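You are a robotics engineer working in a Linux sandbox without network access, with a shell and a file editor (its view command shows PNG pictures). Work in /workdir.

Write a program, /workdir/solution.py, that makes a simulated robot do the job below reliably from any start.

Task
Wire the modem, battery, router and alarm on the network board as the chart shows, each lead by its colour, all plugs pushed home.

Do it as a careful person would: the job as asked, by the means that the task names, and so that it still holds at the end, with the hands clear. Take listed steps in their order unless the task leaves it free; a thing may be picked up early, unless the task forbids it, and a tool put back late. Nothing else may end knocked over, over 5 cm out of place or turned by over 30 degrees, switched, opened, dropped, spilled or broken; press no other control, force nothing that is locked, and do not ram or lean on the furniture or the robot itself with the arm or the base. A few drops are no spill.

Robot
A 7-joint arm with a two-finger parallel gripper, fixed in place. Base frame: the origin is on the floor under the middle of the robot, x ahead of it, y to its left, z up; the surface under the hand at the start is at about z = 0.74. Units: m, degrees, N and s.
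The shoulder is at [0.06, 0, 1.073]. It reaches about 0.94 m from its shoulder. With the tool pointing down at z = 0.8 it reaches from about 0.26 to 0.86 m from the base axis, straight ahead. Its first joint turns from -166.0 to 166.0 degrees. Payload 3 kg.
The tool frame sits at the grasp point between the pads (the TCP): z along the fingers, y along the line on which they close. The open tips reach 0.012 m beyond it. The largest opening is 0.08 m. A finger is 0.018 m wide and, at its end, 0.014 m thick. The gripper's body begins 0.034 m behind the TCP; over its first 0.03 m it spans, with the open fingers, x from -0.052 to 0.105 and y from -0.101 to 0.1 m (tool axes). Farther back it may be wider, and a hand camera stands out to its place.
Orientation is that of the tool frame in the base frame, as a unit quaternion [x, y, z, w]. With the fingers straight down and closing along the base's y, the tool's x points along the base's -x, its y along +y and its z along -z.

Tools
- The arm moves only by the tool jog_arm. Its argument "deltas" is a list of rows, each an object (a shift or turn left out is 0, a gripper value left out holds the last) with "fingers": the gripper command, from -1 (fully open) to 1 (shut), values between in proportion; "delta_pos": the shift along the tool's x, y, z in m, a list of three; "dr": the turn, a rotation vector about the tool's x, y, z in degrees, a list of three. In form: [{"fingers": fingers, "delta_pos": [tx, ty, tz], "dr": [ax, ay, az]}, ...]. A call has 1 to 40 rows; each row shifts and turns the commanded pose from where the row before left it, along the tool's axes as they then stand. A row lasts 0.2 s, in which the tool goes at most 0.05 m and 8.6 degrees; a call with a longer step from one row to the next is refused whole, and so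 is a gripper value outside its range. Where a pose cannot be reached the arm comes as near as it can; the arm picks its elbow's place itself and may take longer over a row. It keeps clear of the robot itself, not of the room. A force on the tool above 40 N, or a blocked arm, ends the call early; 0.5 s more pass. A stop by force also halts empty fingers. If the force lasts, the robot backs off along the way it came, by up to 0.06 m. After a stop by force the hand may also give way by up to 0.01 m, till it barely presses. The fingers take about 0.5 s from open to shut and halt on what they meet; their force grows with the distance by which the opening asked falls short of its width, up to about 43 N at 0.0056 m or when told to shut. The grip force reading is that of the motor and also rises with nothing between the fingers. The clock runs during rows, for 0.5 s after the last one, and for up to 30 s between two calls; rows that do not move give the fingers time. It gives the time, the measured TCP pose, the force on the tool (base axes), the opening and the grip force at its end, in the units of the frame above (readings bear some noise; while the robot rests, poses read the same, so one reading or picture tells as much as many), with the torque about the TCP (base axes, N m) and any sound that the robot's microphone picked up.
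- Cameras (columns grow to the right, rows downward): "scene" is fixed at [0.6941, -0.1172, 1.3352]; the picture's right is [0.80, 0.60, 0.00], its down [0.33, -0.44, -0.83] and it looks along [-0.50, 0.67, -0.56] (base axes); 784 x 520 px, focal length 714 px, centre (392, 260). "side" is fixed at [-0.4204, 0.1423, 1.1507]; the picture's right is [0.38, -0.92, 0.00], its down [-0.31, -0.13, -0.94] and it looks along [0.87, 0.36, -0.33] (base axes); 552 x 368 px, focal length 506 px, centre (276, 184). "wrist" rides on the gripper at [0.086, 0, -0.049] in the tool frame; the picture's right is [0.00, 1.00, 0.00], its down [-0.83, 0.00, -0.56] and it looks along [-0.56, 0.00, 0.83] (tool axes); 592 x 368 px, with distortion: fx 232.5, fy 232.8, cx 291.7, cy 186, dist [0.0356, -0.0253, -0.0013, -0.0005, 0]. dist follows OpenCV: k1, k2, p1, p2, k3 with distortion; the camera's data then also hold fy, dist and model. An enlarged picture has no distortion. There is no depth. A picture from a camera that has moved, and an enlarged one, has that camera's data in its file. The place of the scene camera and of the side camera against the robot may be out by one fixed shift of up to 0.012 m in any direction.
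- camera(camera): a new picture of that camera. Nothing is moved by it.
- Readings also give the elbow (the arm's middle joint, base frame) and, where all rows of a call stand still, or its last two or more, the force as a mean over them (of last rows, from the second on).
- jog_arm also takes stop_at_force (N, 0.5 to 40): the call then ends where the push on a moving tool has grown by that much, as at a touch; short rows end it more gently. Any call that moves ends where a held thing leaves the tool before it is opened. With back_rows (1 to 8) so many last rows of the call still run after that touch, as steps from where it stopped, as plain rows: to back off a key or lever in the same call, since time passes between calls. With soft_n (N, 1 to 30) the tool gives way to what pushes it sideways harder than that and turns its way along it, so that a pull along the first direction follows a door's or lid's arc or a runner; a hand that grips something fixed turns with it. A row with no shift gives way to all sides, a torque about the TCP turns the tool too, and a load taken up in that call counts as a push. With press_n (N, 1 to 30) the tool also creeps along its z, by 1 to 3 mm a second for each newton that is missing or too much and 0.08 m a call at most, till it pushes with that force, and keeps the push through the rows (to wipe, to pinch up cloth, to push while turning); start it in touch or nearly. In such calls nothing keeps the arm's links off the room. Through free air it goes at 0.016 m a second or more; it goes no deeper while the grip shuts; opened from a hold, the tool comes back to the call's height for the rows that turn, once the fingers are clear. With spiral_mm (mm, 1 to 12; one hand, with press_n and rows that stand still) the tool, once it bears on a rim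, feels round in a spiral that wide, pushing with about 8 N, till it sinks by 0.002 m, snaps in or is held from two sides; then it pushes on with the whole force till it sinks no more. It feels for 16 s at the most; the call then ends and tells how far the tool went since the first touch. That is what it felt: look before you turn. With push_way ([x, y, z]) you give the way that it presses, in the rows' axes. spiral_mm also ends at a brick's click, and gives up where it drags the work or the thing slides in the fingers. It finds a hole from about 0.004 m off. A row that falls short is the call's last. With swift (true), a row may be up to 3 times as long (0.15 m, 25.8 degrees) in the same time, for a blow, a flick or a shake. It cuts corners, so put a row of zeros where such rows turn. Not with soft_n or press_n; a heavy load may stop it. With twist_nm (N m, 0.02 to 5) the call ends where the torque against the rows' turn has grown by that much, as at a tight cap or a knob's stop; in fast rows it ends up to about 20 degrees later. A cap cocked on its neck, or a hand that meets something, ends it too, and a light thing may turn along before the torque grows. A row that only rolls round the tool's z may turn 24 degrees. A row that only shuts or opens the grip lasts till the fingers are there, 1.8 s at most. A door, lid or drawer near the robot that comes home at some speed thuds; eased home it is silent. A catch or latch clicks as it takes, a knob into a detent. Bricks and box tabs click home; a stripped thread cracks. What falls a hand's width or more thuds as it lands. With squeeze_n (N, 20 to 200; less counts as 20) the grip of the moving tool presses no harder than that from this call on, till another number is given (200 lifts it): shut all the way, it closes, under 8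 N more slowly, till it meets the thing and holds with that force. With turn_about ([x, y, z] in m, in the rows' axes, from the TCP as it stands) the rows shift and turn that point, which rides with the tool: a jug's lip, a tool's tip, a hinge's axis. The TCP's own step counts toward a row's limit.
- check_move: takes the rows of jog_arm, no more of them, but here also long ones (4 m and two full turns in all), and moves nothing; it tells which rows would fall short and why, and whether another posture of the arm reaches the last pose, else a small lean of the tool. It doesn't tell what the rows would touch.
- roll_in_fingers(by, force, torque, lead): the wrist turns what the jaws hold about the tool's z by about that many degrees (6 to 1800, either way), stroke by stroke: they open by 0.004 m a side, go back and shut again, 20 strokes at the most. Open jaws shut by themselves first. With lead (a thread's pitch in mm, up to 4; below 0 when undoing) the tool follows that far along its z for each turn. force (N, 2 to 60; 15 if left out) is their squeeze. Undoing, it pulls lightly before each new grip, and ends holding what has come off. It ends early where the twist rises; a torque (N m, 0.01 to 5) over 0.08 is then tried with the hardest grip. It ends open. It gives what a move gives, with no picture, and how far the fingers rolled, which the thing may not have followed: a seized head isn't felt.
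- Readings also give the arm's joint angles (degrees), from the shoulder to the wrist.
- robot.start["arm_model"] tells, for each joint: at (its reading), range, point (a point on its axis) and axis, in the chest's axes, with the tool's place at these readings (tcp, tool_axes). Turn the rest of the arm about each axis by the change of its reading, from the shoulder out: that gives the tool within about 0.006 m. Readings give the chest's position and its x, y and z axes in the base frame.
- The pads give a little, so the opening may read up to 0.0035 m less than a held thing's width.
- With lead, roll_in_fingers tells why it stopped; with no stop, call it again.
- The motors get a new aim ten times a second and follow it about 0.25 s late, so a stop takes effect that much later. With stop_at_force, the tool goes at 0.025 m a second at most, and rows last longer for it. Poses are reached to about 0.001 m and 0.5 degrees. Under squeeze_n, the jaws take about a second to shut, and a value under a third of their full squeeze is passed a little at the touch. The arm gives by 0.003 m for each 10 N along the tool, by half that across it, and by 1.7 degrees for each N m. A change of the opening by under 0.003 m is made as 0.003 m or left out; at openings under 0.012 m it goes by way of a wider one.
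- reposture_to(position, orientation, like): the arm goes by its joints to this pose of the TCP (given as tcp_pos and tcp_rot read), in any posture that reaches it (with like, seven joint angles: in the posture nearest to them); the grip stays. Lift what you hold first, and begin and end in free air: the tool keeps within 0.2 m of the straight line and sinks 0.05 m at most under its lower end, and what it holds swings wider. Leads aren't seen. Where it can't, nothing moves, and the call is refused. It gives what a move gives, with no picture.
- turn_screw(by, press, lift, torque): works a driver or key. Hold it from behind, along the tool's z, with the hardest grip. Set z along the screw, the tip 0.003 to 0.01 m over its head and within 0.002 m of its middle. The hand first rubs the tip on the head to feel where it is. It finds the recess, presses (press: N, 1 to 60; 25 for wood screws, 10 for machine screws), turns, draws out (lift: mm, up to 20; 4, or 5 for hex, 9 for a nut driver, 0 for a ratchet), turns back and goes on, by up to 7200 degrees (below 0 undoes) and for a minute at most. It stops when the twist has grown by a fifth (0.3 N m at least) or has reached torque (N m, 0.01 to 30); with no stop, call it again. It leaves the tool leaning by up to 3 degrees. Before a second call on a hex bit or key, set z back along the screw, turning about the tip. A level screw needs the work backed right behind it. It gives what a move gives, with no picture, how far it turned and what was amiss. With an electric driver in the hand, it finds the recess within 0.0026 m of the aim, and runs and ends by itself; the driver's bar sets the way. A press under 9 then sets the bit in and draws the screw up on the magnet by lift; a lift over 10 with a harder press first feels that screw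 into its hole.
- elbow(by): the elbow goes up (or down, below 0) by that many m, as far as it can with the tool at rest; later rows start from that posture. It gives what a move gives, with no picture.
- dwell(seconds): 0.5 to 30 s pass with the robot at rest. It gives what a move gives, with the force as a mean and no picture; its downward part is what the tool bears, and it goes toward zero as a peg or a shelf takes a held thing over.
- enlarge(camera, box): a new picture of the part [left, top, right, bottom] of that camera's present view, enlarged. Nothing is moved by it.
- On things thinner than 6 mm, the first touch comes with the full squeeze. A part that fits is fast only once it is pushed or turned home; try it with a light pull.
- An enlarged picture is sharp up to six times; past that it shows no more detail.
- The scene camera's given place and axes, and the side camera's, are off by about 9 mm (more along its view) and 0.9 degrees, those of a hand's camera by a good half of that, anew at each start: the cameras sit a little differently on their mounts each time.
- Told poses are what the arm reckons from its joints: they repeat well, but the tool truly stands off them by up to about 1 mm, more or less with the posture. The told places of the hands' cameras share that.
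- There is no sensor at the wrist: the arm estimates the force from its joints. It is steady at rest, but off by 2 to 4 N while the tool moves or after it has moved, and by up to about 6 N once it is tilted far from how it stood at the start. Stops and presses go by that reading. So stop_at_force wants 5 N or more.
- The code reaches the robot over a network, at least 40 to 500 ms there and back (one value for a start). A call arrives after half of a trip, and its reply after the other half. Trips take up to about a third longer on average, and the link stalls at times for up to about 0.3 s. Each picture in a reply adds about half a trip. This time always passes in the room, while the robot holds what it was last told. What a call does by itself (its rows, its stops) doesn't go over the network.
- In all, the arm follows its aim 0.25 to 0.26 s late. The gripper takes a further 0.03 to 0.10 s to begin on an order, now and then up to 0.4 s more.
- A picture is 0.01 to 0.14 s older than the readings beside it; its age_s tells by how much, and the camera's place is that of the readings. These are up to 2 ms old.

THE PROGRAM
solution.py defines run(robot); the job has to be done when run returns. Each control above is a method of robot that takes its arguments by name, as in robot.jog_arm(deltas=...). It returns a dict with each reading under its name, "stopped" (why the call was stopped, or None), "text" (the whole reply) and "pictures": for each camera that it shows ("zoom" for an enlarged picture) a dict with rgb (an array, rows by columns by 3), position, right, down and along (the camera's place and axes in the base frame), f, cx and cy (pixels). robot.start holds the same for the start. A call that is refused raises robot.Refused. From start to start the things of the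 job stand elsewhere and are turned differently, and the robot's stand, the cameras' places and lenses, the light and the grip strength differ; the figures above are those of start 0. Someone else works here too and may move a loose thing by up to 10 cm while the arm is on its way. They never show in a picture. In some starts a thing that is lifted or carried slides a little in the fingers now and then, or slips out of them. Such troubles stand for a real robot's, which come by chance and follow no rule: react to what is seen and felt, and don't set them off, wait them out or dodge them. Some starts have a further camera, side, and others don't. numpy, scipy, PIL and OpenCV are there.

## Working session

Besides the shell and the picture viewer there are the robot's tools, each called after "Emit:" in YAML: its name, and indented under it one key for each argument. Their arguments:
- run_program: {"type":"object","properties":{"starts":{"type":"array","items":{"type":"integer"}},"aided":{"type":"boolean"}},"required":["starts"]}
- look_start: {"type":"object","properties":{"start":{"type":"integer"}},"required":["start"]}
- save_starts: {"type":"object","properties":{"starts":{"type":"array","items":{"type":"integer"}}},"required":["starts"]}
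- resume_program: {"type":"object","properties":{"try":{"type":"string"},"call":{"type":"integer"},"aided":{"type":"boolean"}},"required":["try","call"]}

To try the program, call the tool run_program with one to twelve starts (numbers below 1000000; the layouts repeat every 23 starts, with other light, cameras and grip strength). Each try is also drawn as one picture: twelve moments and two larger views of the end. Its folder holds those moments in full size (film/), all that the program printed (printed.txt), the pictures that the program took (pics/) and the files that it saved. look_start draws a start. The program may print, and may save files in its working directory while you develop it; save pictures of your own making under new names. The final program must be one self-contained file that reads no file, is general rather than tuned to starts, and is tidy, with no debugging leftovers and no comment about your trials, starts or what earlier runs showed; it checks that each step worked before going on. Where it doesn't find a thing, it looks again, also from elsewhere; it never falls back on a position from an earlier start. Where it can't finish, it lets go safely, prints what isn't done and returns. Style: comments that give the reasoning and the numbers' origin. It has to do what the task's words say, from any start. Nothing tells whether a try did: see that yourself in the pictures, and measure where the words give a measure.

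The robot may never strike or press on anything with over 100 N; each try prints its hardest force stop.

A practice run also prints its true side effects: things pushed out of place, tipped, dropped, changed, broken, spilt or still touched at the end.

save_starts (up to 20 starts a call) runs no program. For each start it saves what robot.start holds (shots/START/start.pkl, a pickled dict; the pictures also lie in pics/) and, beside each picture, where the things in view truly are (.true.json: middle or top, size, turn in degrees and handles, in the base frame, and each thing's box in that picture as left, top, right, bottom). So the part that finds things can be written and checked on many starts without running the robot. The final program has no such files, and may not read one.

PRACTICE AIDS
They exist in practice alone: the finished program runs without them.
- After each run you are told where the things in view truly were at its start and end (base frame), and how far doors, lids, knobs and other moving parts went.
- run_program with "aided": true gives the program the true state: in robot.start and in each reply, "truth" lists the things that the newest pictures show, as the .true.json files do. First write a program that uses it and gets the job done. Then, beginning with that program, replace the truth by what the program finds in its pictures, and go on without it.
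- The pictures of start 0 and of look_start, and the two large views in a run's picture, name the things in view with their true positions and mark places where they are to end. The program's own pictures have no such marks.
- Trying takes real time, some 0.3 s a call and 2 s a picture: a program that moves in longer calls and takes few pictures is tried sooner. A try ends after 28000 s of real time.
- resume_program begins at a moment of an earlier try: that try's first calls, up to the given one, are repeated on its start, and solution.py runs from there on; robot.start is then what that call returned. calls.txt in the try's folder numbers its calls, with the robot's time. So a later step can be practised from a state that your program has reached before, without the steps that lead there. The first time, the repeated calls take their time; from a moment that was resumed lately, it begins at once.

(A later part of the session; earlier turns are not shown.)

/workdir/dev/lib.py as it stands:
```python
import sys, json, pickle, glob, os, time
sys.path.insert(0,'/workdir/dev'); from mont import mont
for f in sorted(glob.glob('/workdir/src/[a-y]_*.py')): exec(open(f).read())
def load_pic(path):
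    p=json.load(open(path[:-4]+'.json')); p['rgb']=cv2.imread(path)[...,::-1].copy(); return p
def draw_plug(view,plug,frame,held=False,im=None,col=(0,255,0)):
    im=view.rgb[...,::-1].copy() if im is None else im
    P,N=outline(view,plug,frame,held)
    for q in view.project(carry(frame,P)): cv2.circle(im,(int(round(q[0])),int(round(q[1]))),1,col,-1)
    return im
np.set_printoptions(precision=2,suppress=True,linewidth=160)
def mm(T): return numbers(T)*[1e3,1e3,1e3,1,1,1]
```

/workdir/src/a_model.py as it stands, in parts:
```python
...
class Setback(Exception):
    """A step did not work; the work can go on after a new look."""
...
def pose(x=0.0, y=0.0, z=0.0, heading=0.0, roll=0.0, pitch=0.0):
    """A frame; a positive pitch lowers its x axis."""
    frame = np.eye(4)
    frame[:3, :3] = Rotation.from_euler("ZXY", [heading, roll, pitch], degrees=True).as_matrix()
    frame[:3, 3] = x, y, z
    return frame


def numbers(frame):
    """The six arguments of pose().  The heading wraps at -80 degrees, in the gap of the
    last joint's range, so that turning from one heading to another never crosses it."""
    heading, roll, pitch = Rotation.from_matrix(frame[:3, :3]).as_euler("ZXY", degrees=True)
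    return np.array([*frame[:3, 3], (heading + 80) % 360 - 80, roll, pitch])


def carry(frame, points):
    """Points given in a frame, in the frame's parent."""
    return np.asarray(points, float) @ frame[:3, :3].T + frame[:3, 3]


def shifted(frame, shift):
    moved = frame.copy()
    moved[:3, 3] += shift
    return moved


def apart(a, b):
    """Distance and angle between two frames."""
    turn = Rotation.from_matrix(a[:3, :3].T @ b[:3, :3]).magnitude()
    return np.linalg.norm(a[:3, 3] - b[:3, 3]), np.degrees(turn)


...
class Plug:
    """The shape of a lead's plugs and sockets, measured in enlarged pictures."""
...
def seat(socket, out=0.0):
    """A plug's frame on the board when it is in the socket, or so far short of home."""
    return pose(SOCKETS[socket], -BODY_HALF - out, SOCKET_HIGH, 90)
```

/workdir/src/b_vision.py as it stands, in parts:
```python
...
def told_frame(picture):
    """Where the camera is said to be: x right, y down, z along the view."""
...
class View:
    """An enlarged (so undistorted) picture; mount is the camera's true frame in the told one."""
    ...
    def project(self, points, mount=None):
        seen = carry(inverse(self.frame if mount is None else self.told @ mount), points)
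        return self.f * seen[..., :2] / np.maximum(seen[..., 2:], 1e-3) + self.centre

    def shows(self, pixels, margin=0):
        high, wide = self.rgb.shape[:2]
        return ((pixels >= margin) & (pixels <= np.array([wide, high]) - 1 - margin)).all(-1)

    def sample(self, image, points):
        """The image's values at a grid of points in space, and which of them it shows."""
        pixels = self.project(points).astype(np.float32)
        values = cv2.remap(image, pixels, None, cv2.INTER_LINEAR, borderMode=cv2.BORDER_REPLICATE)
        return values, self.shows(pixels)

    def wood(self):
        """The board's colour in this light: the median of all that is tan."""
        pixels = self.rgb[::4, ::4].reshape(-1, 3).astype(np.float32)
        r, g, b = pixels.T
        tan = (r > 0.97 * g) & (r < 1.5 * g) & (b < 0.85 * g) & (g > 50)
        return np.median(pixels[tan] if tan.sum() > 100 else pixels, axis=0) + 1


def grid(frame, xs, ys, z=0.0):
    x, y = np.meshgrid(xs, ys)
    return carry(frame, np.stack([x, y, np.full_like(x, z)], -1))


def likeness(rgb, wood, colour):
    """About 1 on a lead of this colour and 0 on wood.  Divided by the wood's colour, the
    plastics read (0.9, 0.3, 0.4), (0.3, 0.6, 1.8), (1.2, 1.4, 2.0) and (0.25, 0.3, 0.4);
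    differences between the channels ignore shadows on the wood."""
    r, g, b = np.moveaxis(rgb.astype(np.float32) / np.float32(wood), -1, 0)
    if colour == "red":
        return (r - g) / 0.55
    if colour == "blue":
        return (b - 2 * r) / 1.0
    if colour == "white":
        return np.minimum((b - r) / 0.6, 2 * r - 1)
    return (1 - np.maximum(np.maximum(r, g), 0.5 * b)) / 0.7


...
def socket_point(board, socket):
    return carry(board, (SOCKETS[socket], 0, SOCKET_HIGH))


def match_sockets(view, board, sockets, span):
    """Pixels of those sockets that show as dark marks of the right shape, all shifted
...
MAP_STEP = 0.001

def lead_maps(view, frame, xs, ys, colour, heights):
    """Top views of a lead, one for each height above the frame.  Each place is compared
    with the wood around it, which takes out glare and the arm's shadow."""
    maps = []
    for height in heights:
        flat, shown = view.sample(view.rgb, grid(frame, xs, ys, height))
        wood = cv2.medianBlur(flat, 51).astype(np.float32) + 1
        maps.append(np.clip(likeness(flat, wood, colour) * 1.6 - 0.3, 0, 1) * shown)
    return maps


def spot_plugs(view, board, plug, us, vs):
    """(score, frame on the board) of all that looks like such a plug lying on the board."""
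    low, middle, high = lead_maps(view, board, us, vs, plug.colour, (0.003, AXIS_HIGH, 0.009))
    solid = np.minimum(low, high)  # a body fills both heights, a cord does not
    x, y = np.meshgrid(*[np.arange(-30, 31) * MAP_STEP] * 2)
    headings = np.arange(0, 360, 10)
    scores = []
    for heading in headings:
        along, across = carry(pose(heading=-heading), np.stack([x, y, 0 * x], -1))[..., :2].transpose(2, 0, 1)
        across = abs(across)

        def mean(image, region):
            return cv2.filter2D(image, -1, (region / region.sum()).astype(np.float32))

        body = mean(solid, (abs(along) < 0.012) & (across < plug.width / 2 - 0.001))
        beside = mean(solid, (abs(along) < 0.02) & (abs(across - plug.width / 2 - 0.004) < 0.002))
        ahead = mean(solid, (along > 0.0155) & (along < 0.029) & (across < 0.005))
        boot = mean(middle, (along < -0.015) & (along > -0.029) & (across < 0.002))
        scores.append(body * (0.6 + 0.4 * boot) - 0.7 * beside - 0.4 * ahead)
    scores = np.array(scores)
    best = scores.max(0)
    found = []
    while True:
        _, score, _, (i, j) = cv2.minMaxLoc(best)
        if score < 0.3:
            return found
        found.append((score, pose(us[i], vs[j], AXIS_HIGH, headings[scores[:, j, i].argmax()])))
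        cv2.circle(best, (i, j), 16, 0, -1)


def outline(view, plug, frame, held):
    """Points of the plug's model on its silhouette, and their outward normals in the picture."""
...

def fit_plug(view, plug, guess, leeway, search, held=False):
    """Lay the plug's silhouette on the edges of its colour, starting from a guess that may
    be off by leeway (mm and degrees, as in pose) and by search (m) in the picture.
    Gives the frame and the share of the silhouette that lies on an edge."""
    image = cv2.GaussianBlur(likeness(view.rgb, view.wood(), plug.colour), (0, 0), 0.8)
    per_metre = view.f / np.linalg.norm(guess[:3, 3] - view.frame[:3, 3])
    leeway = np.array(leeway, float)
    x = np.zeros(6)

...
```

View /workdir/runs/004_start0/film.png

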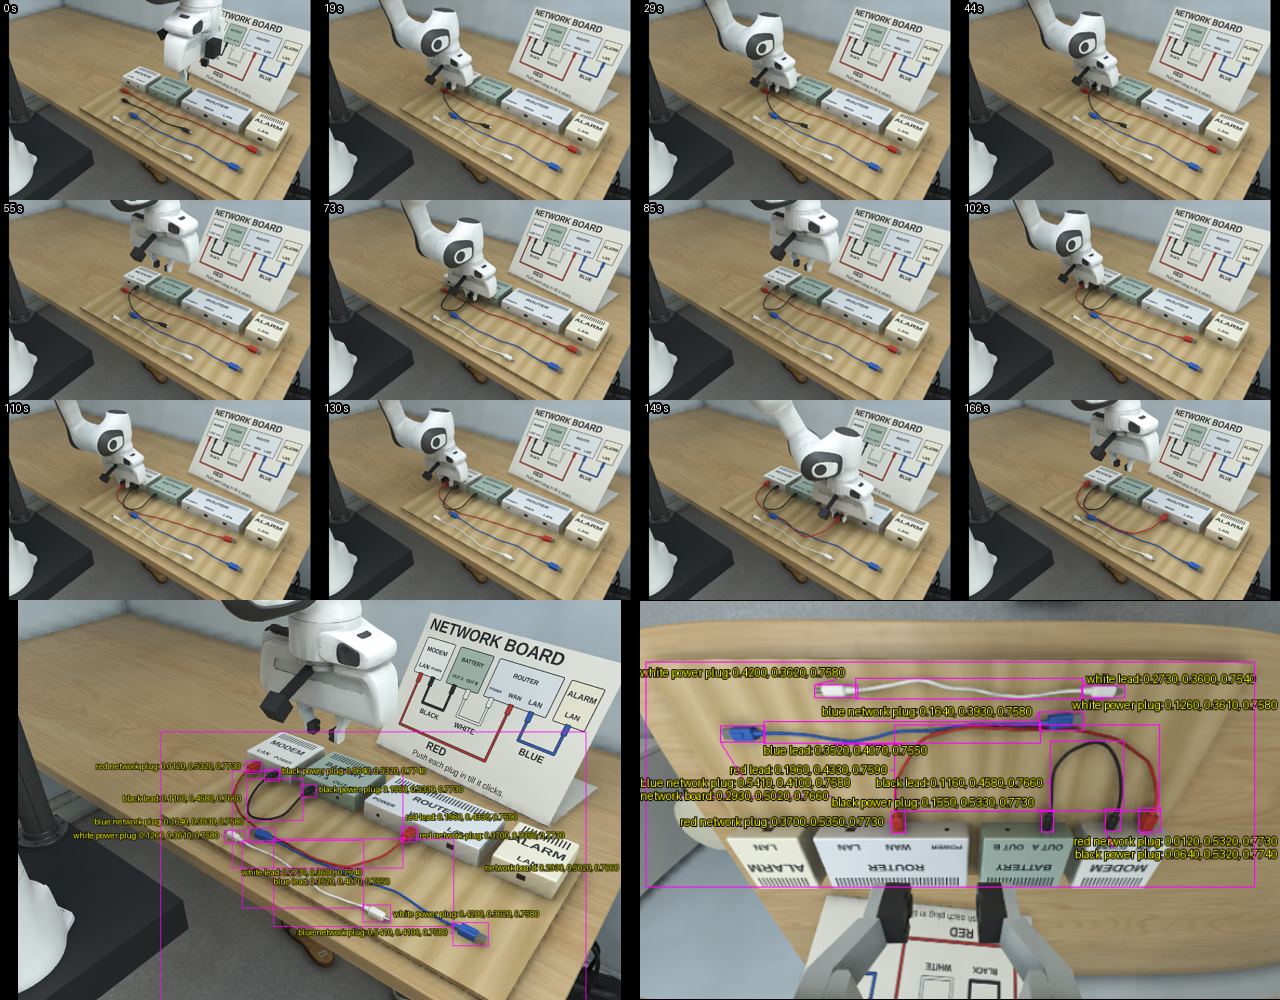

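```bash
cd /workdir; python3 dev/t1.py; cat solution.py | head -80
```

```text
[299.09 547.43 752.     0.06   0.     0.  ] 0.9238905906677246 0.974097490310669
[292.67 544.01 752.     0.31   0.     0.  ] 0.9405379891395569
0 ['modem LAN', 'modem POWER', 'battery OUT A', 'battery OUT B']
1 ['modem LAN', 'modem POWER', 'battery OUT A', 'battery OUT B']
2 ['modem LAN', 'modem POWER', 'battery OUT A', 'battery OUT B']
3 ['modem LAN', 'modem POWER', 'battery OUT A', 'battery OUT B']
4 ['battery OUT A', 'battery OUT B', 'router POWER', 'router WAN']
5 ['battery OUT B', 'router POWER', 'router WAN']
6 ['battery OUT B', 'router POWER', 'router WAN', 'router LAN']
7 ['battery OUT A', 'battery OUT B', 'router POWER', 'router WAN']
8 ['router WAN', 'router LAN', 'alarm LAN']
9 ['router WAN', 'router LAN', 'alarm LAN']
10 ['router WAN', 'router LAN', 'alarm LAN']
11 ['router POWER', 'router WAN', 'router LAN']
[293.46 541.45 751.99   0.33   0.     0.  ] [  4.72  -1.14 -11.4   -0.19   0.29   0.08] [  4.79  -0.93 -11.24  -0.18   0.34   0.07] 0.0002846069928135182 0.11370515823364258
black [(0.91, array([-218.,  -87.,  180.])), (0.87, array([ 56., -87.,   0.])), (0.57, array([-202.,  -89.,  -10.])), (0.53, array([ 40., -86., 170.])), (0.34, array([-234.,  -86.,  180.])), (0.34, array([ 246., -135.,    0.])), (0.31, array([ 72., -88.,   0.]))] 0.9539127349853516
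white [(0.96, array([-168., -183.,  180.])), (0.95, array([ 129., -184.,    0.])), (0.69, array([-152., -185.,  -10.])), (0.62, array([ 113., -182.,  170.])), (0.41, array([-136., -184.,  -10.])), (0.38, array([ -51., -177.,    0.])), (0.37, array([  97., -183.,  170.])), (0.36, array([-184., -184.,  180.])), (0.36, array([ 145., -183.,    0.])), (0.31, array([-120., -183.,    0.]))] 0.92356276512146
red [(0.96, array([-265.,  -38.,  180.])), (0.87, array([266., -38.,   0.])), (0.65, array([-249.,  -37.,   10.])), (0.6, array([250., -37., 170.])), (0.35, array([-281.,  -36.,  170.]))] 0.9366037845611572
blue [(0.47, array([-129., -135.,  180.])), (0.35, array([ 250., -135.,    0.]))] 0.9329867362976074
12 [542.83 407.45 757.63   0.41   0.29  -2.56] 1.0 0.03
13 [541.2  408.23 757.5    0.36  -1.41   0.56] 1.0 0.03
14 [541.25 408.53 758.97   0.61   5.39   0.1 ] 1.0 0.03
15 [546.72 407.39 759.06  -0.17   0.49   8.  ] 0.68 0.03
16 [354.67 454.29 754.25   0.54   0.44  -5.22] 0.96 0.03
17 [351.23 455.24 756.18   0.3   -1.42   0.64] 0.99 0.03
18 [350.97 456.55 757.81   1.37  -1.65   0.56] 0.99 0.03
19 [348.23 454.47 755.39   0.13   2.09   3.61] 0.93 0.03
2 grip [ 4.7  -0.36 -9.59  0.24 -0.37 -2.22] 756.5104440599202 0.62
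3 lift [ 5.13 -0.2  -9.9   0.44  0.01 -5.06] 790.1018280812079 0.71
4 front [ 4.31 -1.26 -8.05  0.25  0.36  1.3 ] 774.1497675472735 0.53
11 grip [  6.06   0.08 -11.27   0.17  -0.04  -2.5 ] 755.6432885963047 0.95
12 lift [  4.07   0.37 -10.08   0.31   0.37  -2.23] 789.2281879162032 1.0
13 front [  5.48  -1.1  -11.69  -0.04   0.35  -3.97] 770.6343178125089 0.95
20 grip [  1.94   0.18 -10.56   0.16   0.6    1.25] 759.2507095183236 0.7
21 lift [  0.69  -0.24 -10.19   0.22   0.16  -1.85] 788.4130604096815 0.89
22 front [  2.32  -1.38 -10.53   0.21   0.28  -1.51] 770.6753517364795 0.9
29 grip [ 3.33 -0.16 -5.62 -0.19 -0.14 -2.12] 759.2795887032163 0.63
30 lift [ 3.67 -0.05 -6.13 -0.32 -0.15 -1.73] 794.777355536791 0.64
31 front [ 2.2  -1.38 -5.91 -0.33  0.01 -1.43] 775.6925371979471 0.64
import numpy as np, cv2, pickle, time
from scipy.spatial.transform import Rotation as Rot

def down(yaw_deg, pitch=0.0):
    """Tool axes with the fingers down and tool -x heading yaw_deg."""
    return (Rot.from_euler('z', yaw_deg, degrees=True) * Rot.from_quat([0,1,0,0]) * Rot.from_euler('y', pitch, degrees=True)).as_matrix()

class Arm:
    def __init__(s, robot):
        s.r = robot; s.last = robot.start; s.log=[]
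    @property
    def p(s): return np.array(s.last['tcp_pos'], float)
    @property
    def R(s): return Rot.from_quat(s.last['tcp_rot']).as_matrix()
    def rows(s, way, step=0.04, turn=8.0):
        p, R = s.p, s.R; out=[]
        for q, Q in way:
            q=np.array(q,float)
            rv = Rot.from_matrix(R.T@Q).as_rotvec()
            n = max(1,int(np.ceil(max(np.linalg.norm(q-p)/step, np.degrees(np.linalg.norm(rv))/turn))))
            for i in range(n):
                Ri = R@Rot.from_rotvec(rv*i/n).as_matrix()
                out.append(dict(delta_pos=(Ri.T@(q-p)/n).tolist(), dr=np.degrees(rv/n).tolist()))
            p,R=q,Q
        return out
    def jog(s, rows, **k):
        t=time.time()
        s.last = s.r.jog_arm(deltas=rows, **k)
        return s.last
    def go(s, p, R=None, fingers=None, step=0.04, turn=8.0, **k):
        R = s.R if R is None else R
        rows = s.rows([(p,R)], step, turn)
        if fingers is not None: rows[0]['fingers']=fingers
        for i in range(0,len(rows),40): s.jog(rows[i:i+40], **k)
        print('go', np.round(p,4), 'err mm', np.round((s.p-p)*1e3,1), 'deg', np.round(np.degrees(Rot.from_matrix(R.T@s.R).as_rotvec()),2), 'F', s.last['force'], s.last['stopped'], 'gap', s.last['finger_gap'], 't', s.last['time_s'], list(s.last.get('pictures',{})))
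        return s.last
    def pic(s, tag, cam='wrist', box=None):
        r = s.r.camera(camera=cam) if box is None else s.r.enlarge(camera=cam, box=list(box))
        p = list(r['pictures'].values())[0]
        s.log.append(dict(tag=tag, pic=p, p=s.p, R=s.R, gap=s.last['finger_gap'], truth=r.get('truth')))
        print(tag, p['rgb'].shape, p['f'], p['cx'], p['cy'], list(r))
        return p
    def save(s, name='log.pkl'):
        pickle.dump(s.log, open(name,'wb'))

def brief(a):
    return ' | '.join(l for l in a.last['text'].split('\n') if not l.startswith(('elbow','chest','tcp_rot','joints allow','wrist')))
def run(robot):
    a = Arm(robot)
    c,s=np.cos(np.radians(.55)),np.sin(np.radians(.55))
    B=lambda u,v,z: np.array([0.349+c*u-s*(v+.045),0.637+s*u+c*(v+.045),z])
    a.go(B(0.1,-0.1,0.9),down(90),fingers=1)
    for pitch in [0,-20]:
      for u in [0.077,0.147,0.21,0.265]:
        r=robot.check_move(deltas=a.rows([(B(u,-0.015,0.781),down(90,pitch))],step=1,turn=90)); print(pitch,u,r)
    a.go(B(0.28,-0.19,0.85),down(90)); a.go(B(0.28,-0.19,0.770),down(90))
    for i in range(12):
        a.jog([dict(delta_pos=[0,0,0.001])]); print(a.p[2],a.last['force'])
        if a.last['force'][2]>12: break
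    a.go(B(0.28,-0.19,0.85),down(90))
    a.go(B(0.365,-0.19,0.85),down(180,12)); a.go(B(0.365,-0.19,0.756),down(180,12),stop_at_force=10); print(brief(a))
    a.pic('w'); a.pic('s','scene')
    for i in range(12):
        a.jog([dict(delta_pos=(a.R.T@[-0.003,0,0]).tolist())]*2); print(a.p,a.last['force'],a.last['stopped'])
    a.pic('w'); a.pic('s','scene')
    a.go(a.p+[0.02,0,0]); a.go(a.p+[0,0,0.15])
    a.go(B(0,-0.1,1.0),down(90)); print(a.pic('w') and a.log[-1]['truth'][-1])
    a.save()
```

```bash
cd /workdir; cat > dev/reach.py <<'EOF'
exec(open('dev/lib.py').read())
def stretch(hand,S):
    z=-hand[:3,2]; d=hand[:3,3]-0.207*z-S; a=d@z; b=np.linalg.norm(d-a*z); return np.hypot(a,b-0.088)
for s in range(12):
    st=pickle.load(open(f'shots/{s}/start.pkl','rb'))
    if s==0: print({k:(v if k not in('pictures','text','arm_model') else '..') for k,v in st.items()})
    T=None
    for f in glob.glob(f'shots/{s}/pics/*.true.json'):
        for t in json.load(open(f)) if isinstance(json.load(open(f)),list) else json.load(open(f))['things']:
            if t['name']=='network board': T=t
    B=pose(*T['centre'][:2],0.752,(T['yaw']+45)%90-45)@pose(0,0.045)
    S=np.array(st['chest position'])+[0.06,0,0]
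    out=[]
    for nm,F in [('WAN',seat('router WAN')),('rLAN',seat('router LAN')),('alarm',seat('alarm LAN')),('redR',pose(.18,-.04,.006,10)),('blueR',pose(.249,-.136,.006,0))]:
        out.append(nm+' '+'/'.join('%4d'%round(1e3*(stretch(B@F@pose(pitch=p)@pose(0,0,.0075),S)-0.708)) for p in (0,-10,-20)))
    print(s,mm(B)[[0,1,3]],S,' | '.join(out))
EOF
python3 dev/reach.py
cat > dev/t2.py <<'EOF'
exec(open('dev/lib.py').read())
X=np.load('dev/cam0.npy'); M=np.eye(4); M[:3,3]=X[:3]; M[:3,:3]=Rotation.from_rotvec(X[3:6]).as_matrix()
L2=pickle.load(open('runs/002_start0/log.pkl','rb'));L3=pickle.load(open('runs/003_start0/log.pkl','rb'))
for v in [View(L2[1]['pic'],M),View(L3[12]['pic'],M),View(L3[15]['pic'],M)]:
  print(v.wood())
  for nm,p in dict(blueR=(.5405,.407,.763),nose=(.562,.407,.762),blueL=(.166,.405,.763),blk=(.35,.454,.763),red=(.554,.503,.763),white=(.42,.359,.763)).items():
    q=v.project(np.array(p))
    if v.shows(q): c=v.rgb[int(q[1]),int(q[0])]; print('  ',nm,c,c/v.wood())
EOF
python3 dev/t2.py
```

```text
{'stopped': None, 'text': '..', 'time_s': 0.0, 'tcp_pos': [0.4071, 0.3844, 1.0319], 'tcp_rot': [0.0, 1.0, 0.0, 0.0], 'force': [0.0, 0.0, 0.0], 'wrist_torque': [0.0, 0.0, 0.0], 'finger_gap': 0.08, 'finger_force': 0.1, 'joint angles': [47.2, -2.6, 0.7, 127.7, 0.0, 54.9, 47.9], 'elbow': [0.1059, 0.051, 1.3919], 'chest position': [-0.0001, -0.0, 1.073], 'chest axes': [[1.0, -0.0004, 0.0], [0.0004, 1.0, 0.0], [0.0, 0.0, 1.0]], 'pictures': '..', 'arm_model': '..'}
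0 [293. 542.   0.] [0.06 0.   1.07] WAN -176/-204/-226 | rLAN -138/-164/-186 | alarm  -64/ -88/-107 | redR -137/-161/-180 | blueR -156/-180/-199
1 [335.79 643.99  -1.  ] [ 0.06 -0.    1.07] WAN  -69/ -98/-121 | rLAN  -33/ -61/ -84 | alarm   36/  11/ -11 | redR  -35/ -58/ -77 | blueR  -63/ -85/-104
2 [343.64 619.94   3.  ] [ 0.06 -0.    1.07] WAN  -80/-108/-130 | rLAN  -40/ -66/ -87 | alarm   38/  14/  -6 | redR  -37/ -62/ -83 | blueR  -55/ -79/ -99
[180. 156. 114.]
   blueR [ 63 104 189] [0.35 0.67 1.66]
   nose [180 183 182] [1.   1.17 1.6 ]
   blueL [ 55  91 169] [0.31 0.58 1.48]
   blk [76 77 78] [0.42 0.49 0.68]
   red [199  68  63] [1.11 0.44 0.55]
   white [255 254 254] [1.42 1.63 2.23]
[176. 155. 114.]
   blueR [ 51  80 148] [0.29 0.52 1.3 ]
   nose [192 198 198] [1.09 1.28 1.74]
[164. 142. 103.]
   blueR [ 49  86 161] [0.3  0.61 1.56]
   nose [102 106 106] [0.62 0.75 1.03]Traceback (most recent call last):
  File "/workdir/dev/reach.py", line 11, in <module>
    B=pose(*T['centre'][:2],0.752,(T['yaw']+45)%90-45)@pose(0,0.045)
            ~^^^^^^^^^^
TypeError: 'NoneType' object is not subscriptable
```

```bash
cd /workdir; ls shots/3 shots/3/pics; python3 - <<'EOF'
import json,glob
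for f in glob.glob('shots/3/pics/*.true.json'):
    print(f,[ (t['name'],t['centre'],t.get('yaw')) for t in json.load(open(f))])
EOF
sed -i "s/^    B=pose(\*T/    if T is None: continue\n    B=pose(*T/" dev/reach.py; python3 dev/reach.py | tail -n +2
```

```text
shots/3:
pics
start.pkl

shots/3/pics:
000_scene.json
000_scene.png
000_scene.true.json
000_side.json
000_side.png
000_side.true.json
000_wrist.json
000_wrist.png
000_wrist.true.json
0 [293. 542.   0.] [0.06 0.   1.07] WAN -176/-204/-226 | rLAN -138/-164/-186 | alarm  -64/ -88/-107 | redR -137/-161/-180 | blueR -156/-180/-199
1 [335.79 643.99  -1.  ] [ 0.06 -0.    1.07] WAN  -69/ -98/-121 | rLAN  -33/ -61/ -84 | alarm   36/  11/ -11 | redR  -35/ -58/ -77 | blueR  -63/ -85/-104
2 [343.64 619.94   3.  ] [ 0.06 -0.    1.07] WAN  -80/-108/-130 | rLAN  -40/ -66/ -87 | alarm   38/  14/  -6 | redR  -37/ -62/ -83 | blueR  -55/ -79/ -99
4 [377.79 633.99  -1.  ] [0.06 0.   1.07] WAN  -56/ -84/-107 | rLAN  -17/ -44/ -66 | alarm   57/  32/  12 | redR  -16/ -41/ -61 | blueR  -38/ -62/ -82
8 [340.64 627.94   3.  ] [0.06 0.   1.07] WAN  -75/-103/-125 | rLAN  -35/ -61/ -83 | alarm   42/  18/  -2 | redR  -33/ -58/ -78 | blueR  -51/ -76/ -96
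10 [266.92 662.83  -5.  ] [0.06 0.   1.07] WAN  -88/-119/-144 | rLAN  -63/ -92/-117 | alarm   -8/ -36/ -59 | redR  -70/ -89/-105 | blueR -115/-134/-148Traceback (most recent call last):
  File "<stdin>", line 3, in <module>
TypeError: string indices must be integers, not 'str'
```

```bash
cd /workdir; head -c 700 shots/3/pics/000_scene.true.json; echo; python3 - <<'EOF'
import json,glob
for s in range(12):
  for f in glob.glob(f'shots/{s}/pics/*scene.true.json'):
    d=json.load(open(f)); th=d['things']
    print(s,[ (t['name'],t.get('centre'),t.get('yaw')) for t in th if 'board' in t['name'] or 'red net' in t['name']])
EOF
```

```text
{"time_s": 0.0, "things": [{"name": "red lead", "centre": [0.293, 0.615, 0.754], "corners": [[0.052, 0.616, 0.758], [0.534, 0.614, 0.758], [0.534, 0.614, 0.758], [0.052, 0.616, 0.758]], "top_z": 0.758, "box": [254, 313, 549, 396]}, {"name": "red network plug", "centre": [0.03, 0.616, 0.758], "size": [0.015, 0.013, 0.049], "yaw": 90.0, "tilt": 90, "foot_top_z": [0.752, 0.765], "box": [230, 304, 256, 318]}, {"name": "red network plug", "centre": [0.557, 0.614, 0.758], "size": [0.015, 0.013, 0.049], "yaw": -90.0, "tilt": 90, "foot_top_z": [0.752, 0.765], "box": [549, 390, 593, 411]}, {"name": "black lead", "centre": [0.213, 0.567, 0.754], "corners": [[0.329, 0.566, 0.758], [0.329, 0.566, 0.758]
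0 [('red network plug', [0.029, 0.5, 0.758], 90.0), ('red network plug', [0.556, 0.503, 0.758], -90.0), ('network board', [0.293, 0.497, 0.766], 0.0)]
1 [('red network plug', [0.071, 0.608, 0.758], 89.0), ('red network plug', [0.598, 0.601, 0.758], -91.0), ('network board', [0.335, 0.599, 0.766], -1.0)]
2 [('red network plug', [0.083, 0.564, 0.758], 93.0), ('red network plug', [0.609, 0.595, 0.758], -87.0), ('network board', [0.346, 0.575, 0.766], 3.0)]
3 [('red network plug', [0.03, 0.616, 0.758], 90.0), ('red network plug', [0.557, 0.614, 0.758], -90.0)]
4 [('red network plug', [0.113, 0.598, 0.758], 89.0), ('red network plug', [0.64, 0.59, 0.758], -91.0), ('network board', [0.377, 0.589, 0.766], -1.0)]
5 [('red network plug', [0.085, 0.639, 0.758], 91.0), ('red network plug', [0.612, 0.644, 0.758], -89.0)]
6 [('red network plug', [-0.014, 0.546, 0.758], 92.0), ('red network plug', [0.512, 0.563, 0.758], -88.0)]
7 [('red network plug', [0.162, 0.544, 0.758], 91.0), ('red network plug', [0.689, 0.55, 0.758], -89.0)]
8 [('red network plug', [0.08, 0.573, 0.758], 93.0), ('red network plug', [0.606, 0.602, 0.758], -87.0), ('network board', [0.343, 0.583, 0.766], 3.0)]
9 [('red network plug', [0.172, 0.546, 0.758], 89.0), ('red network plug', [0.699, 0.54, 0.758], -91.0)]
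10 [('red network plug', [0.001, 0.647, 0.758], 85.0), ('red network plug', [0.526, 0.598, 0.758], -95.0), ('network board', [0.263, 0.618, 0.766], -5.0)]
11 [('red network plug', [0.062, 0.561, 0.758], 90.0), ('red network plug', [0.589, 0.561, 0.758], -90.0)]
```

```bash
cd /workdir; python3 - <<'EOF'
import re
s=open('src/b_vision.py').read()
s=s.replace("        return (b - 2 * r) / 1.0\n","        return np.minimum((b - r) / 1.1, (1 - r) / 0.6)\n")
s=s.replace("(0.3, 0.6, 1.8)","(0.3, 0.6, 1.5)")
a=s.index("def lead_maps"); b=s.index("    solid = np.minimum(low, high)")
s=s[:a]+'''def lead_map(views, points, colour):
    """How much a grid of points looks like a lead, from 0 to 1.  Each place is compared
    with the wood around it, which takes out glare and the arm's shadow."""
    maps = []
    for view in views:
        flat, shown = view.sample(view.rgb, points)
        wood = cv2.medianBlur(flat, 51).astype(np.float32) + 1
        maps.append(np.clip(likeness(flat, wood, colour) * 1.6 - 0.3, 0, 1) * shown)
    return np.max(maps, axis=0)


def spot_plugs(views, frame, plug, xs, ys):
    """(score, frame) of all that looks like such a plug lying on a frame's floor, best first."""
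    low, middle, high = (lead_map(views, grid(frame, xs, ys, z), plug.colour)
                         for z in (0.003, AXIS_HIGH, 0.009))
'''+s[b:]
s=s.replace("found.append((score, pose(us[i], vs[j], AXIS_HIGH, headings[scores[:, j, i].argmax()])))","found.append((score, frame @ pose(xs[i], ys[j], AXIS_HIGH, headings[scores[:, j, i].argmax()])))")
s=s.replace("cv2.circle(best, (i, j), 16, 0, -1)","cv2.circle(best, (i, j), 30, 0, -1)")
a=s.index("def fit_plug")
s=s[:a]+'''def find_edges(view, image, pixels, normals, reach):
    """Where the image drops most along each normal, within reach pixels, and by how much."""
    steps = np.arange(-np.ceil(reach) - 2, np.ceil(reach) + 2.1, 0.5)
    lines = (pixels[:, None] + steps[:, None] * normals[:, None]).astype(np.float32)
    profile = cv2.remap(image, lines, None, cv2.INTER_LINEAR, borderMode=cv2.BORDER_REPLICATE)
    drop = profile[:, :-8] - profile[:, 8:]  # over 4 pixels, outward
    steps = steps[4:-4]
    peak = (drop * np.exp(-0.5 * (steps / reach) ** 2)).argmax(1)
    strength = drop[np.arange(len(peak)), peak] * view.shows(pixels)
    weights = np.maximum(drop - 0.6 * strength[:, None], 0) * (abs(steps - steps[peak, None]) < 3)
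    offsets = (weights * steps).sum(1) / (weights.sum(1) + 1e-9)
    return pixels + offsets[:, None] * normals, strength


def fit_plug(views, plug, guess, leeway, search, held=False):
    """Lay the plug's silhouettes on the edges of its colour, starting from a guess that may
    be off by leeway (mm and degrees, as in pose) and by search (m) in the pictures.
    Gives the frame and the share of the silhouettes that lies on an edge."""
    images = [cv2.GaussianBlur(likeness(view.rgb, view.wood(), plug.colour), (0, 0), 0.8) for view in views]
    leeway = np.array(leeway, float)
    x = np.zeros(6)

    def moved(x):
        return guess @ pose(*x[:3] / 1e3, *x[3:])

    for reach in np.geomspace(search, 0.0006, 8):
        matches, strength = [], []
        for view, image in zip(views, images):
            per_metre = view.f / carry(inverse(view.frame), guess[:3, 3])[2]
            points, normals = outline(view, plug, moved(x), held)
            edges, drops = find_edges(view, image, view.project(carry(moved(x), points)), normals,
                                      reach * per_metre)
            matches.append((view, points, edges, normals / per_metre))
            strength += list(drops)
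        trust = np.where(np.array(strength) > 0.1, np.minimum(np.array(strength) / 0.3, 1), 0)

        def gaps(x):
            return np.concatenate([((view.project(carry(moved(x), points)) - edges) * normals).sum(1)
                                   for view, points, edges, normals in matches])

        noise = max(0.00015, reach / 5)  # an edge is good to 0.15 mm once the search has narrowed
        for _ in range(3):
            gap = gaps(x) / noise
            slopes = np.array([(gaps(x + 0.01 * e) / noise - gap) / 0.01 for e in np.eye(6)]).T
            weighted = slopes.T * trust / (1 + (gap / 2) ** 2)
            x = x - np.linalg.solve(weighted @ slopes + np.diag(leeway ** -2), weighted @ gap + x / leeway ** 2)
    return moved(x), np.mean((trust > 0) & (abs(gaps(x)) < 0.0005))
'''
open('src/b_vision.py','w').write(s)
EOF
cat > src/c_arm.py <<'EOF'


# ---------------------------------------------------------------- the arm

class Arm:
    """Moves the hand frame and takes pictures with the hand camera."""

    def __init__(self, robot):
        self.robot = robot
        self.reply = robot.start
        self.aim = self.hand  # rows count from the commanded pose, so it is tracked here
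        self.shoulder = np.array(robot.start["chest position"]) + (0.06, 0, 0)
        self.lens = robot.start["pictures"]["wrist"]
        self.camera = inverse(self.hand) @ told_frame(self.lens)
        self.mount = np.eye(4)

    @property
    def hand(self):
        tool = np.eye(4)
        tool[:3, :3] = Rotation.from_quat(self.reply["tcp_rot"]).as_matrix()
        tool[:3, 3] = self.reply["tcp_pos"]
        return tool @ HAND_TO_TOOL

    @property
    def gap(self):
        return self.reply["finger_gap"]

    def overreach(self, hand):
        """By how much a pose lies beyond the arm's reach.  The wrist's last two joints sit
        0.207 m behind the TCP and 0.088 m aside; arm and forearm span 0.719 m, of which
        0.011 m are left so that the elbow is never quite straight."""
        wrist = carry(hand, (0, 0, 0.207)) - self.shoulder
        along = wrist @ hand[:3, 2]
        return np.hypot(along, np.linalg.norm(wrist - along * hand[:3, 2]) - 0.088) - 0.708

    def can_turn_to(self, hand):
        """The last joint allows headings from 119 degrees right of the arm to 209 left."""
        arm = np.degrees(np.arctan2(hand[1, 3], hand[0, 3]))
        return -110 < numbers(hand)[3] - arm < 200

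    def jog(self, rows, **options):
        self.reply = self.robot.jog_arm(deltas=rows, **options)
        return self.reply

    def go(self, *targets, step=0.035, **options):
        """Through the targets, by step (m) and 7 degrees a row at most.  False if stopped."""
        frames = [self.aim]
        for target in targets:
            start, end = numbers(frames[-1]), numbers(target)
            change = abs(end - start)
            count = int(max(np.linalg.norm(change[:3]) / step, change[3:].sum() / 7)) + 1
            frames += [pose(*at) for at in np.linspace(start, end, count + 1)[1:]]
        rows = []
        for a, b in zip(frames, frames[1:]):
            move = inverse(a @ HAND_TO_TOOL) @ b @ HAND_TO_TOOL
            rows.append({"delta_pos": move[:3, 3].tolist(),
                         "dr": Rotation.from_matrix(move[:3, :3]).as_rotvec(degrees=True).tolist()})
        for first in range(0, len(rows), 40):
            if self.jog(rows[first:first + 40], **options)["stopped"]:
                self.aim = self.hand
                return False
        self.aim = frames[-1]
        return True

    def travel(self, *targets, **options):
        """A move through free air, which must arrive."""
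        for way in (targets, targets[-1:], targets[-1:]):
            if not self.go(*way, **options):
                raise Setback("the arm was stopped: " + self.reply["stopped"])
            distance, angle = apart(self.hand, self.aim)
            if distance < 0.002 and angle < 1:  # twice what poses are reached to
                return
            self.aim = self.hand
        if distance > 0.005 or angle > 2:
            raise Setback("the arm does not reach its pose")

    def rise(self, height):
        """Straight up to that height, if the hand is under it."""
        if self.aim[2, 3] < height:
            self.go(shifted(self.aim, (0, 0, height - self.aim[2, 3])), step=0.02)

    def open_to(self, gap):
        self.jog([{"fingers": 1 - 2 * gap / 0.08}])

    def look(self, point=None, radius=None, box=None):
        """A view of all that the hand camera sees, of a box in it, or of a point's surroundings."""
        size = np.array(self.lens["rgb"].shape[1::-1])
        if point is not None:
            seen = carry(inverse(self.hand @ self.camera @ self.mount), point)
            half = np.minimum(self.lens["f"] * radius / seen[2] * size / size[1], size / 2)
            middle = self.lens["f"] * seen[:2] / seen[2] + (self.lens["cx"], self.lens["cy"])
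            middle = np.clip(middle, half, size - half)
            box = [*middle - half, *middle + half]
        box = [0, 0, *size] if box is None else box
        reply = self.robot.enlarge(camera="wrist", box=[int(edge) for edge in box])
        return View(reply["pictures"]["zoom"], self.mount)

    def facing(self, point, heading, pitch, distance):
        """The hand's pose that has the point in the middle of the picture."""
        hand = pose(heading=heading, pitch=pitch)
        return shifted(hand, point - carry(hand @ self.camera @ self.mount, (0, 0, distance)))
EOF
cat > src/d_job.py <<'EOF'


# ---------------------------------------------------------------- the job

TRAVEL_HIGH = 0.10     # TCP over the board: the fingertips clear the boxes and all cords
CARRY_HIGH = 0.058     # a carried plug's axis over the board: clear of seated plugs and boxes
SURVEY_HIGH = 0.31     # the whole board is in view, and the fingers clear the chart's top
MOST_LEAN = 20         # with more, the camera would touch the board as a plug is taken


def grasp(lying, lean, clearance):
    """The hand's pose for a plug's level frame: the fingertips 1 mm behind the body's middle,
    their lowest corner (they are 18 mm wide) by clearance over the body's underside."""
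    tips = -AXIS_HIGH + clearance + 0.009 * np.sin(np.radians(lean))
    return lying @ pose(-0.001, 0, tips, pitch=-lean) @ pose(z=TIP)


def level(frame):
    return pose(*numbers(frame)[:4])


class Job:
    def __init__(self, robot):
        self.arm = Arm(robot)
        self.board = None
        self.home = set()  # the sockets whose plugs have snapped in

    def heading(self):
        """The hand's heading when it faces the sockets."""
        return numbers(self.board @ pose(heading=90))[3]

    def free_sockets(self):
        return [socket for socket in SOCKETS if socket not in self.home]

    # ------------------------------------------------------------ finding the board

    def find_board(self):
        """Look where the fixed cameras look, then around the arm, till the boxes show."""
        arm = self.arm
        floor = TABLE_Z + BOARD_THICK
        places = []
        for name, picture in arm.robot.start["pictures"].items():
            if name != "wrist":
                origin, along = np.array(picture["position"]), np.array(picture["along"])
                places.append(origin + along * (floor - origin[2]) / along[2])
        ways = [np.degrees(np.arctan2(y, x)) for x, y, _ in places] + [60, 90, 30, 0, -30, -60]
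        for way in ways:
            arm.rise(floor + SURVEY_HIGH)
            arm.travel(pose(0, 0, floor + SURVEY_HIGH + 0.05, way) @ pose(0.5))
            ahead = pose(0, 0, floor, way) @ pose(0.65)
            self.board, score = match_board(arm.look(), ahead, 0.3, np.arange(0, 360, 4))
            if score > 0.6 and self.match_from_above() > 0.8:
                return
        raise Setback("the board is not in sight")

    def match_from_above(self):
        self.arm.travel(self.board @ pose(0, -0.15, SURVEY_HIGH, 90))
        self.board, score = match_board(self.arm.look(), self.board, 0.14, np.arange(-24, 25, 3))
        return score

    def calibrate(self):
        """Find the camera's mount and the board's frame from the sockets, seen from all sides."""
        arm = self.arm
        sightings = []
        for u, turn, pitch in ((-0.18, 0, 0), (-0.18, 0, -25), (-0.18, 35, -15), (-0.18, -35, -15),
                               (0.04, -35, -15), (0.04, 0, 0), (0.13, 0, -25)):
            point = carry(self.board, (u, 0, SOCKET_HIGH))
            arm.travel(arm.facing(point, self.heading() + turn, pitch, 0.25))
            view = arm.look(point, 0.085)
            found = match_sockets(view, self.board, self.free_sockets(), 0.025)
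            sightings += [(view, socket, pixel) for socket, pixel in found.items()]
        if len(sightings) < 12:
            raise Setback("too few sockets are seen")
        board, mount, miss = fit_to_sockets(sightings, self.board, arm.mount, calibrate=True)
        if miss > 0.001:
            raise Setback("the sockets' sightings disagree")
        self.board, arm.mount = board, mount

    def survey(self):
        """Look over the board, following it if it has moved.  Gives two closer views of it."""
        arm = self.arm
        arm.rise(self.board[2, 3] + TRAVEL_HIGH + 0.05)
        known = self.board
        if self.match_from_above() < 0.8:
            self.board = known
            raise Setback("the board is not where it was")
        distance, angle = apart(known, self.board)
        if distance < 0.006 and angle < 1:  # the sockets told it better than the boxes can
            self.board = known
        return [arm.look(box=[left, 0, left + 320, 200]) for left in (0, 272)]

    # ------------------------------------------------------------ taking a plug

    def choose_plug(self, views, plug, socket):
        """The loose plug that belongs in the socket: of two, the one on the socket's side."""
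        ends = [end for end in CHART[plug.colour] if end not in self.home]
        spots = spot_plugs(views, self.board, plug, np.arange(-0.42, 0.42, MAP_STEP),
                           np.arange(-0.27, 0, MAP_STEP))
        seated = [carry(self.board @ seat(end), (0, 0, 0)) for end in self.home]
        spots = [frame for score, frame in spots if score > 0.45 and not any(
            np.linalg.norm(views[0].project(frame[:3, 3]) - views[0].project(point)) < 18 for point in seated)]
        if not spots:
            raise Setback(f"no loose {plug.colour} plug is seen")
        spots = sorted(spots[:len(ends)], key=lambda frame: (inverse(self.board) @ frame)[0, 3])
        return spots[0 if socket == min(ends, key=SOCKETS.get) else -1]

    def sight_plug(self, plug, lying, lean):
        """The plug's frame from two close views, the second from right above its grasp."""
        arm = self.arm
        point = lying[:3, 3]
        aside = self.heading() - numbers(lying)[3]
        arm.travel(arm.facing(point, numbers(lying)[3] + np.copysign(max(abs(aside), 45), aside), -10, 0.19))
        views = [arm.look(point, 0.05)]
        around = np.arange(-0.05, 0.05, MAP_STEP)
        spots = spot_plugs(views, pose(*point - (0, 0, AXIS_HIGH)), plug, around, around)
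        if not spots or spots[0][0] < 0.45:
            raise Setback(f"the {plug.colour} plug is not where it was")
        lying, _ = fit_plug(views, plug, spots[0][1], (4, 4, 1, 10, 3, 3), 0.004)
        arm.open_to(plug.width + 0.009)
        arm.travel(shifted(grasp(level(lying), lean, 0), (0, 0, 0.06)))
        views.append(arm.look(lying[:3, 3], 0.035))
        lying, share = fit_plug(views, plug, lying, (4, 4, 4, 5, 3, 3), 0.004)
        if share < 0.5:
            raise Setback(f"the {plug.colour} plug is not seen clearly")
        return lying, views

    def take(self, plug, lying, lean):
        """Grip the plug; gives its frame in the hand."""
        arm = self.arm
        lying, views = self.sight_plug(plug, lying, lean)
        hand = grasp(level(lying), lean, 0.0015)
        arm.travel(shifted(hand, (0, 0, 0.015)), step=0.02)
        arm.go(hand, step=0.005, stop_at_force=8)
        arm.open_to(0)
        if abs(arm.gap + 0.0011 - plug.width) > 0.001:  # the pads give by 1.1 mm
            raise Setback(f"the fingers hold {arm.gap * 1000:.1f} mm, not the {plug.colour} plug")
        x, _, z, _, _, pitch = numbers(inverse(arm.hand) @ lying)
        return pose(x, 0, z, pitch=pitch)

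    def measure_grip(self, plug, grip):
        """The plug's frame in the hand, as the camera sees it now."""
        arm = self.arm
        if abs(arm.gap + 0.0011 - plug.width) > 0.001:
            raise Setback(f"the {plug.colour} plug has slipped out of the fingers")
        guess = arm.hand @ grip
        seen, share = fit_plug([arm.look(guess[:3, 3], 0.022)], plug, guess, (3, 1, 3, 1, 1, 5), 0.004, True)
        return inverse(arm.hand) @ seen

    # ------------------------------------------------------------ plugging in

    def sight_socket(self, socket):
        """Correct the board's frame by the sockets in front of the hand."""
        view = self.arm.look(socket_point(self.board, socket), 0.06)
        found = match_sockets(view, self.board, self.free_sockets(), 0.012)
        if not found:
            raise Setback(f"{socket} is not where it was")
        self.board, _, miss = fit_to_sockets([(view, name, pixel) for name, pixel in found.items()],
                                             self.board, self.arm.mount, calibrate=False)

    def insert(self, plug, socket, grip):
        arm = self.arm
        self.measure_grip(plug, grip)

        def holding(out, aside=0.0, up=0.0):
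            return self.board @ pose(aside, 0, up) @ seat(socket, out) @ inverse(grip)

        lifted = shifted(arm.aim, (0, 0, CARRY_HIGH - AXIS_HIGH))
        aside = -0.022 if SOCKETS[socket] > 0 else 0.022
        arm.travel(lifted, holding(plug.nose + 0.008, aside, CARRY_HIGH - SOCKET_HIGH + 0.008), step=0.015)
        self.measure_grip(plug, grip)
        self.sight_socket(socket)
        arm.travel(holding(plug.nose + 0.008, 0, 0.015), holding(plug.nose + 0.004), step=0.01)
        self.measure_grip(plug, grip)
        arm.travel(holding(plug.nose + 0.001))
        way = (arm.hand @ HAND_TO_TOOL)[:3, :3].T @ self.board[:3, 1]
        reply = arm.jog([{}] * 5, press_n=20, push_way=way.tolist(), spiral_mm=4)
        arm.aim = arm.hand
        if "snap" not in reply["text"]:
            raise Setback(f"the {plug.colour} plug has not snapped into {socket}")
        self.home.add(socket)
        self.measure_grip(plug, grip)

    def let_go(self):
        self.arm.open_to(min(self.arm.gap + 0.009, 0.08))
        self.arm.rise(self.board[2, 3] + TRAVEL_HIGH)

    def plug_in(self, plug, socket):
        views = self.survey()
        lying = self.choose_plug(views, plug, socket)
        leans = [lean for lean in range(0, MOST_LEAN + 1, 5)
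                 if self.arm.overreach(grasp(self.board @ seat(socket), lean, 0.0015)) < -0.01]
        grip = self.take(plug, lying, min(leans, default=MOST_LEAN))
        self.insert(plug, socket, grip)
        self.let_go()


ORDER = [("black", 0), ("black", 1), ("white", 0), ("white", 1), ("red", 0), ("red", 1), ("blue", 1), ("blue", 0)]


def run(robot):
    job = Job(robot)
    job.find_board()
    job.calibrate()
    for colour, end in ORDER:
        try:
            job.plug_in(Plug(colour), CHART[colour][end])
        except Setback as setback:
            print("SETBACK", setback)
            job.let_go()
    job.survey()
EOF
cat > src/z_debug.py <<'EOF'


# ================================================================ DEBUG (development only)
import pickle, functools, time as _time, traceback
np.set_printoptions(precision=1, suppress=True, linewidth=200)
LOG = []
STATE = {"truth": {}, "n": 0}
def mm(T): return numbers(T) * [1e3, 1e3, 1e3, 1, 1, 1]
def _truth_near(colour, point):
    best = None
    for t in STATE.get("last") or []:
        if t["name"].startswith(colour) and "plug" in t["name"]:
            d = np.linalg.norm(np.array(t["centre"]) - point)
            if best is None or d < best[0]: best = (d, t)
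    return None if best is None else best[1]
class _Robot:
    def __init__(s, r): s._r = r; s.start = r.start; s.Refused = r.Refused
    def __getattr__(s, k):
        f = getattr(s._r, k)
        def g(**kw):
            rep = f(**kw); STATE["n"] += 1
            if rep.get("truth"): STATE["last"] = rep["truth"]
            if k == "enlarge":
                STATE["pic"] = STATE.get("pic", 0) + 1
            if k == "jog_arm" and (rep["stopped"] or "heard" in rep["text"] or "press_n" in kw):
                print("   jog#%d" % STATE["n"], {a: b for a, b in kw.items() if a not in ("deltas", "push_way")}, ' | '.join(l for l in rep['text'].split('\n') if not l.startswith(('elbow', 'chest', 'tcp_rot', 'joint', 'wrist', 'finger_force'))), "STOP" if rep["stopped"] else "")
            return rep
        return g
_View_init = View.__init__
def _vi(self, picture, mount):
    _View_init(self, picture, mount); self.n = STATE.get("pic", 0); self.mount = mount
View.__init__ = _vi
_fit_plug = fit_plug
def fit_plug(views, plug, guess, leeway, search, held=False):
    F, q = _fit_plug(views, plug, guess, leeway, search, held)
    t = _truth_near(plug.colour, F[:3, 3]); s = ""
    if t is not None:
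        c = carry(F, (0.0015 if plug.network else 0, 0, 0)); e = F[:3, :3].T @ (c - t["centre"]) * 1e3
        cg = carry(guess, (0.0015 if plug.network else 0, 0, 0)); eg = F[:3, :3].T @ (cg - t["centre"]) * 1e3
        s = f"ERR {e} dh {(numbers(F)[3]-t['yaw']-90+180)%360-180:.1f} tilt {t['tilt']} guessERR {eg}"
    print(f"   fit pic{[v.n for v in views]} held={held} {mm(F)} d={mm(inverse(guess)@F)} q={q:.2f} {s}")
    LOG.append(dict(kind="fit", views=[(v.n, v.frame) for v in views], colour=plug.colour, guess=guess, F=F, q=q, held=held, truth=t, leeway=leeway, search=search))
    return F, q
_spot = spot_plugs
def spot_plugs(views, frame, plug, xs, ys):
    r = _spot(views, frame, plug, xs, ys)
    print(f"   spot pic{[v.n for v in views]}", [(round(s, 2), mm(inverse(frame) @ f)[[0, 1, 3]].round().tolist()) for s, f in r[:5]])
    LOG.append(dict(kind="spot", views=[(v.n, v.frame) for v in views], colour=plug.colour, frame=frame, r=r, xs=xs, ys=ys))
    return r
_mb = match_board
def match_board(view, guess, span, turns):
    B, s = _mb(view, guess, span, turns)
    t = [t for t in STATE.get("last") or [] if t["name"] == "network board"]
    print(f"   board pic{view.n} {mm(B)[:4]} score {s:.2f}", (t[0]["centre"], t[0]["yaw"]) if t else "")
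    LOG.append(dict(kind="board", views=[(view.n, view.frame)], guess=guess, B=B, s=s))
    return B, s
_fts = fit_to_sockets
def fit_to_sockets(sightings, board, mount, calibrate):
    B, M, miss = _fts(sightings, board, mount, calibrate)
    print(f"   sockets pic{sorted({v.n for v,_,_ in sightings})} n={len(sightings)} {mm(B)[:4]} d={mm(inverse(board)@B)[:4]} miss {miss*1e3:.2f}", mm(M) if calibrate else [n for _, n, _ in sightings])
    LOG.append(dict(kind="sockets", B=B, M=M, views=[(v.n, v.frame) for v, _, _ in sightings]))
    return B, M, miss
def _wrap(name):
    f = getattr(Job, name)
    def g(self, *a, **k):
        print(f"{name} call#{STATE['n']} t={self.arm.reply['time_s']}", [x.colour if isinstance(x, Plug) else x for x in a if isinstance(x, (str, Plug, int, float))])
        return f(self, *a, **k)
    setattr(Job, name, g)
for _n in ("plug_in", "take", "insert", "shift_board", "check", "put_down", "relay", "push_home"):
    if hasattr(Job, _n): _wrap(_n)
_Sb = Setback.__init__
def _sb(self, *a):
    _Sb(self, *a); print("!! Setback", a, "call#%d" % STATE["n"], "pic", STATE.get("pic"))
Setback.__init__ = _sb
_run = run
def run(robot):
    try:
        _run(_Robot(robot))
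    finally:
        pickle.dump(LOG, open("log.pkl", "wb"))
EOF
cat > build.sh <<'EOF'
#!/bin/bash
# build.sh [debug]
cd /workdir
cat src/[a-y]_*.py > solution.py
[ "$1" = debug ] && cat src/z_*.py >> solution.py
python3 -m py_compile solution.py && wc -l solution.py; rm -rf __pycache__
EOF
chmod +x build.sh; ./build.sh debug
```

```text
817 solution.py
```

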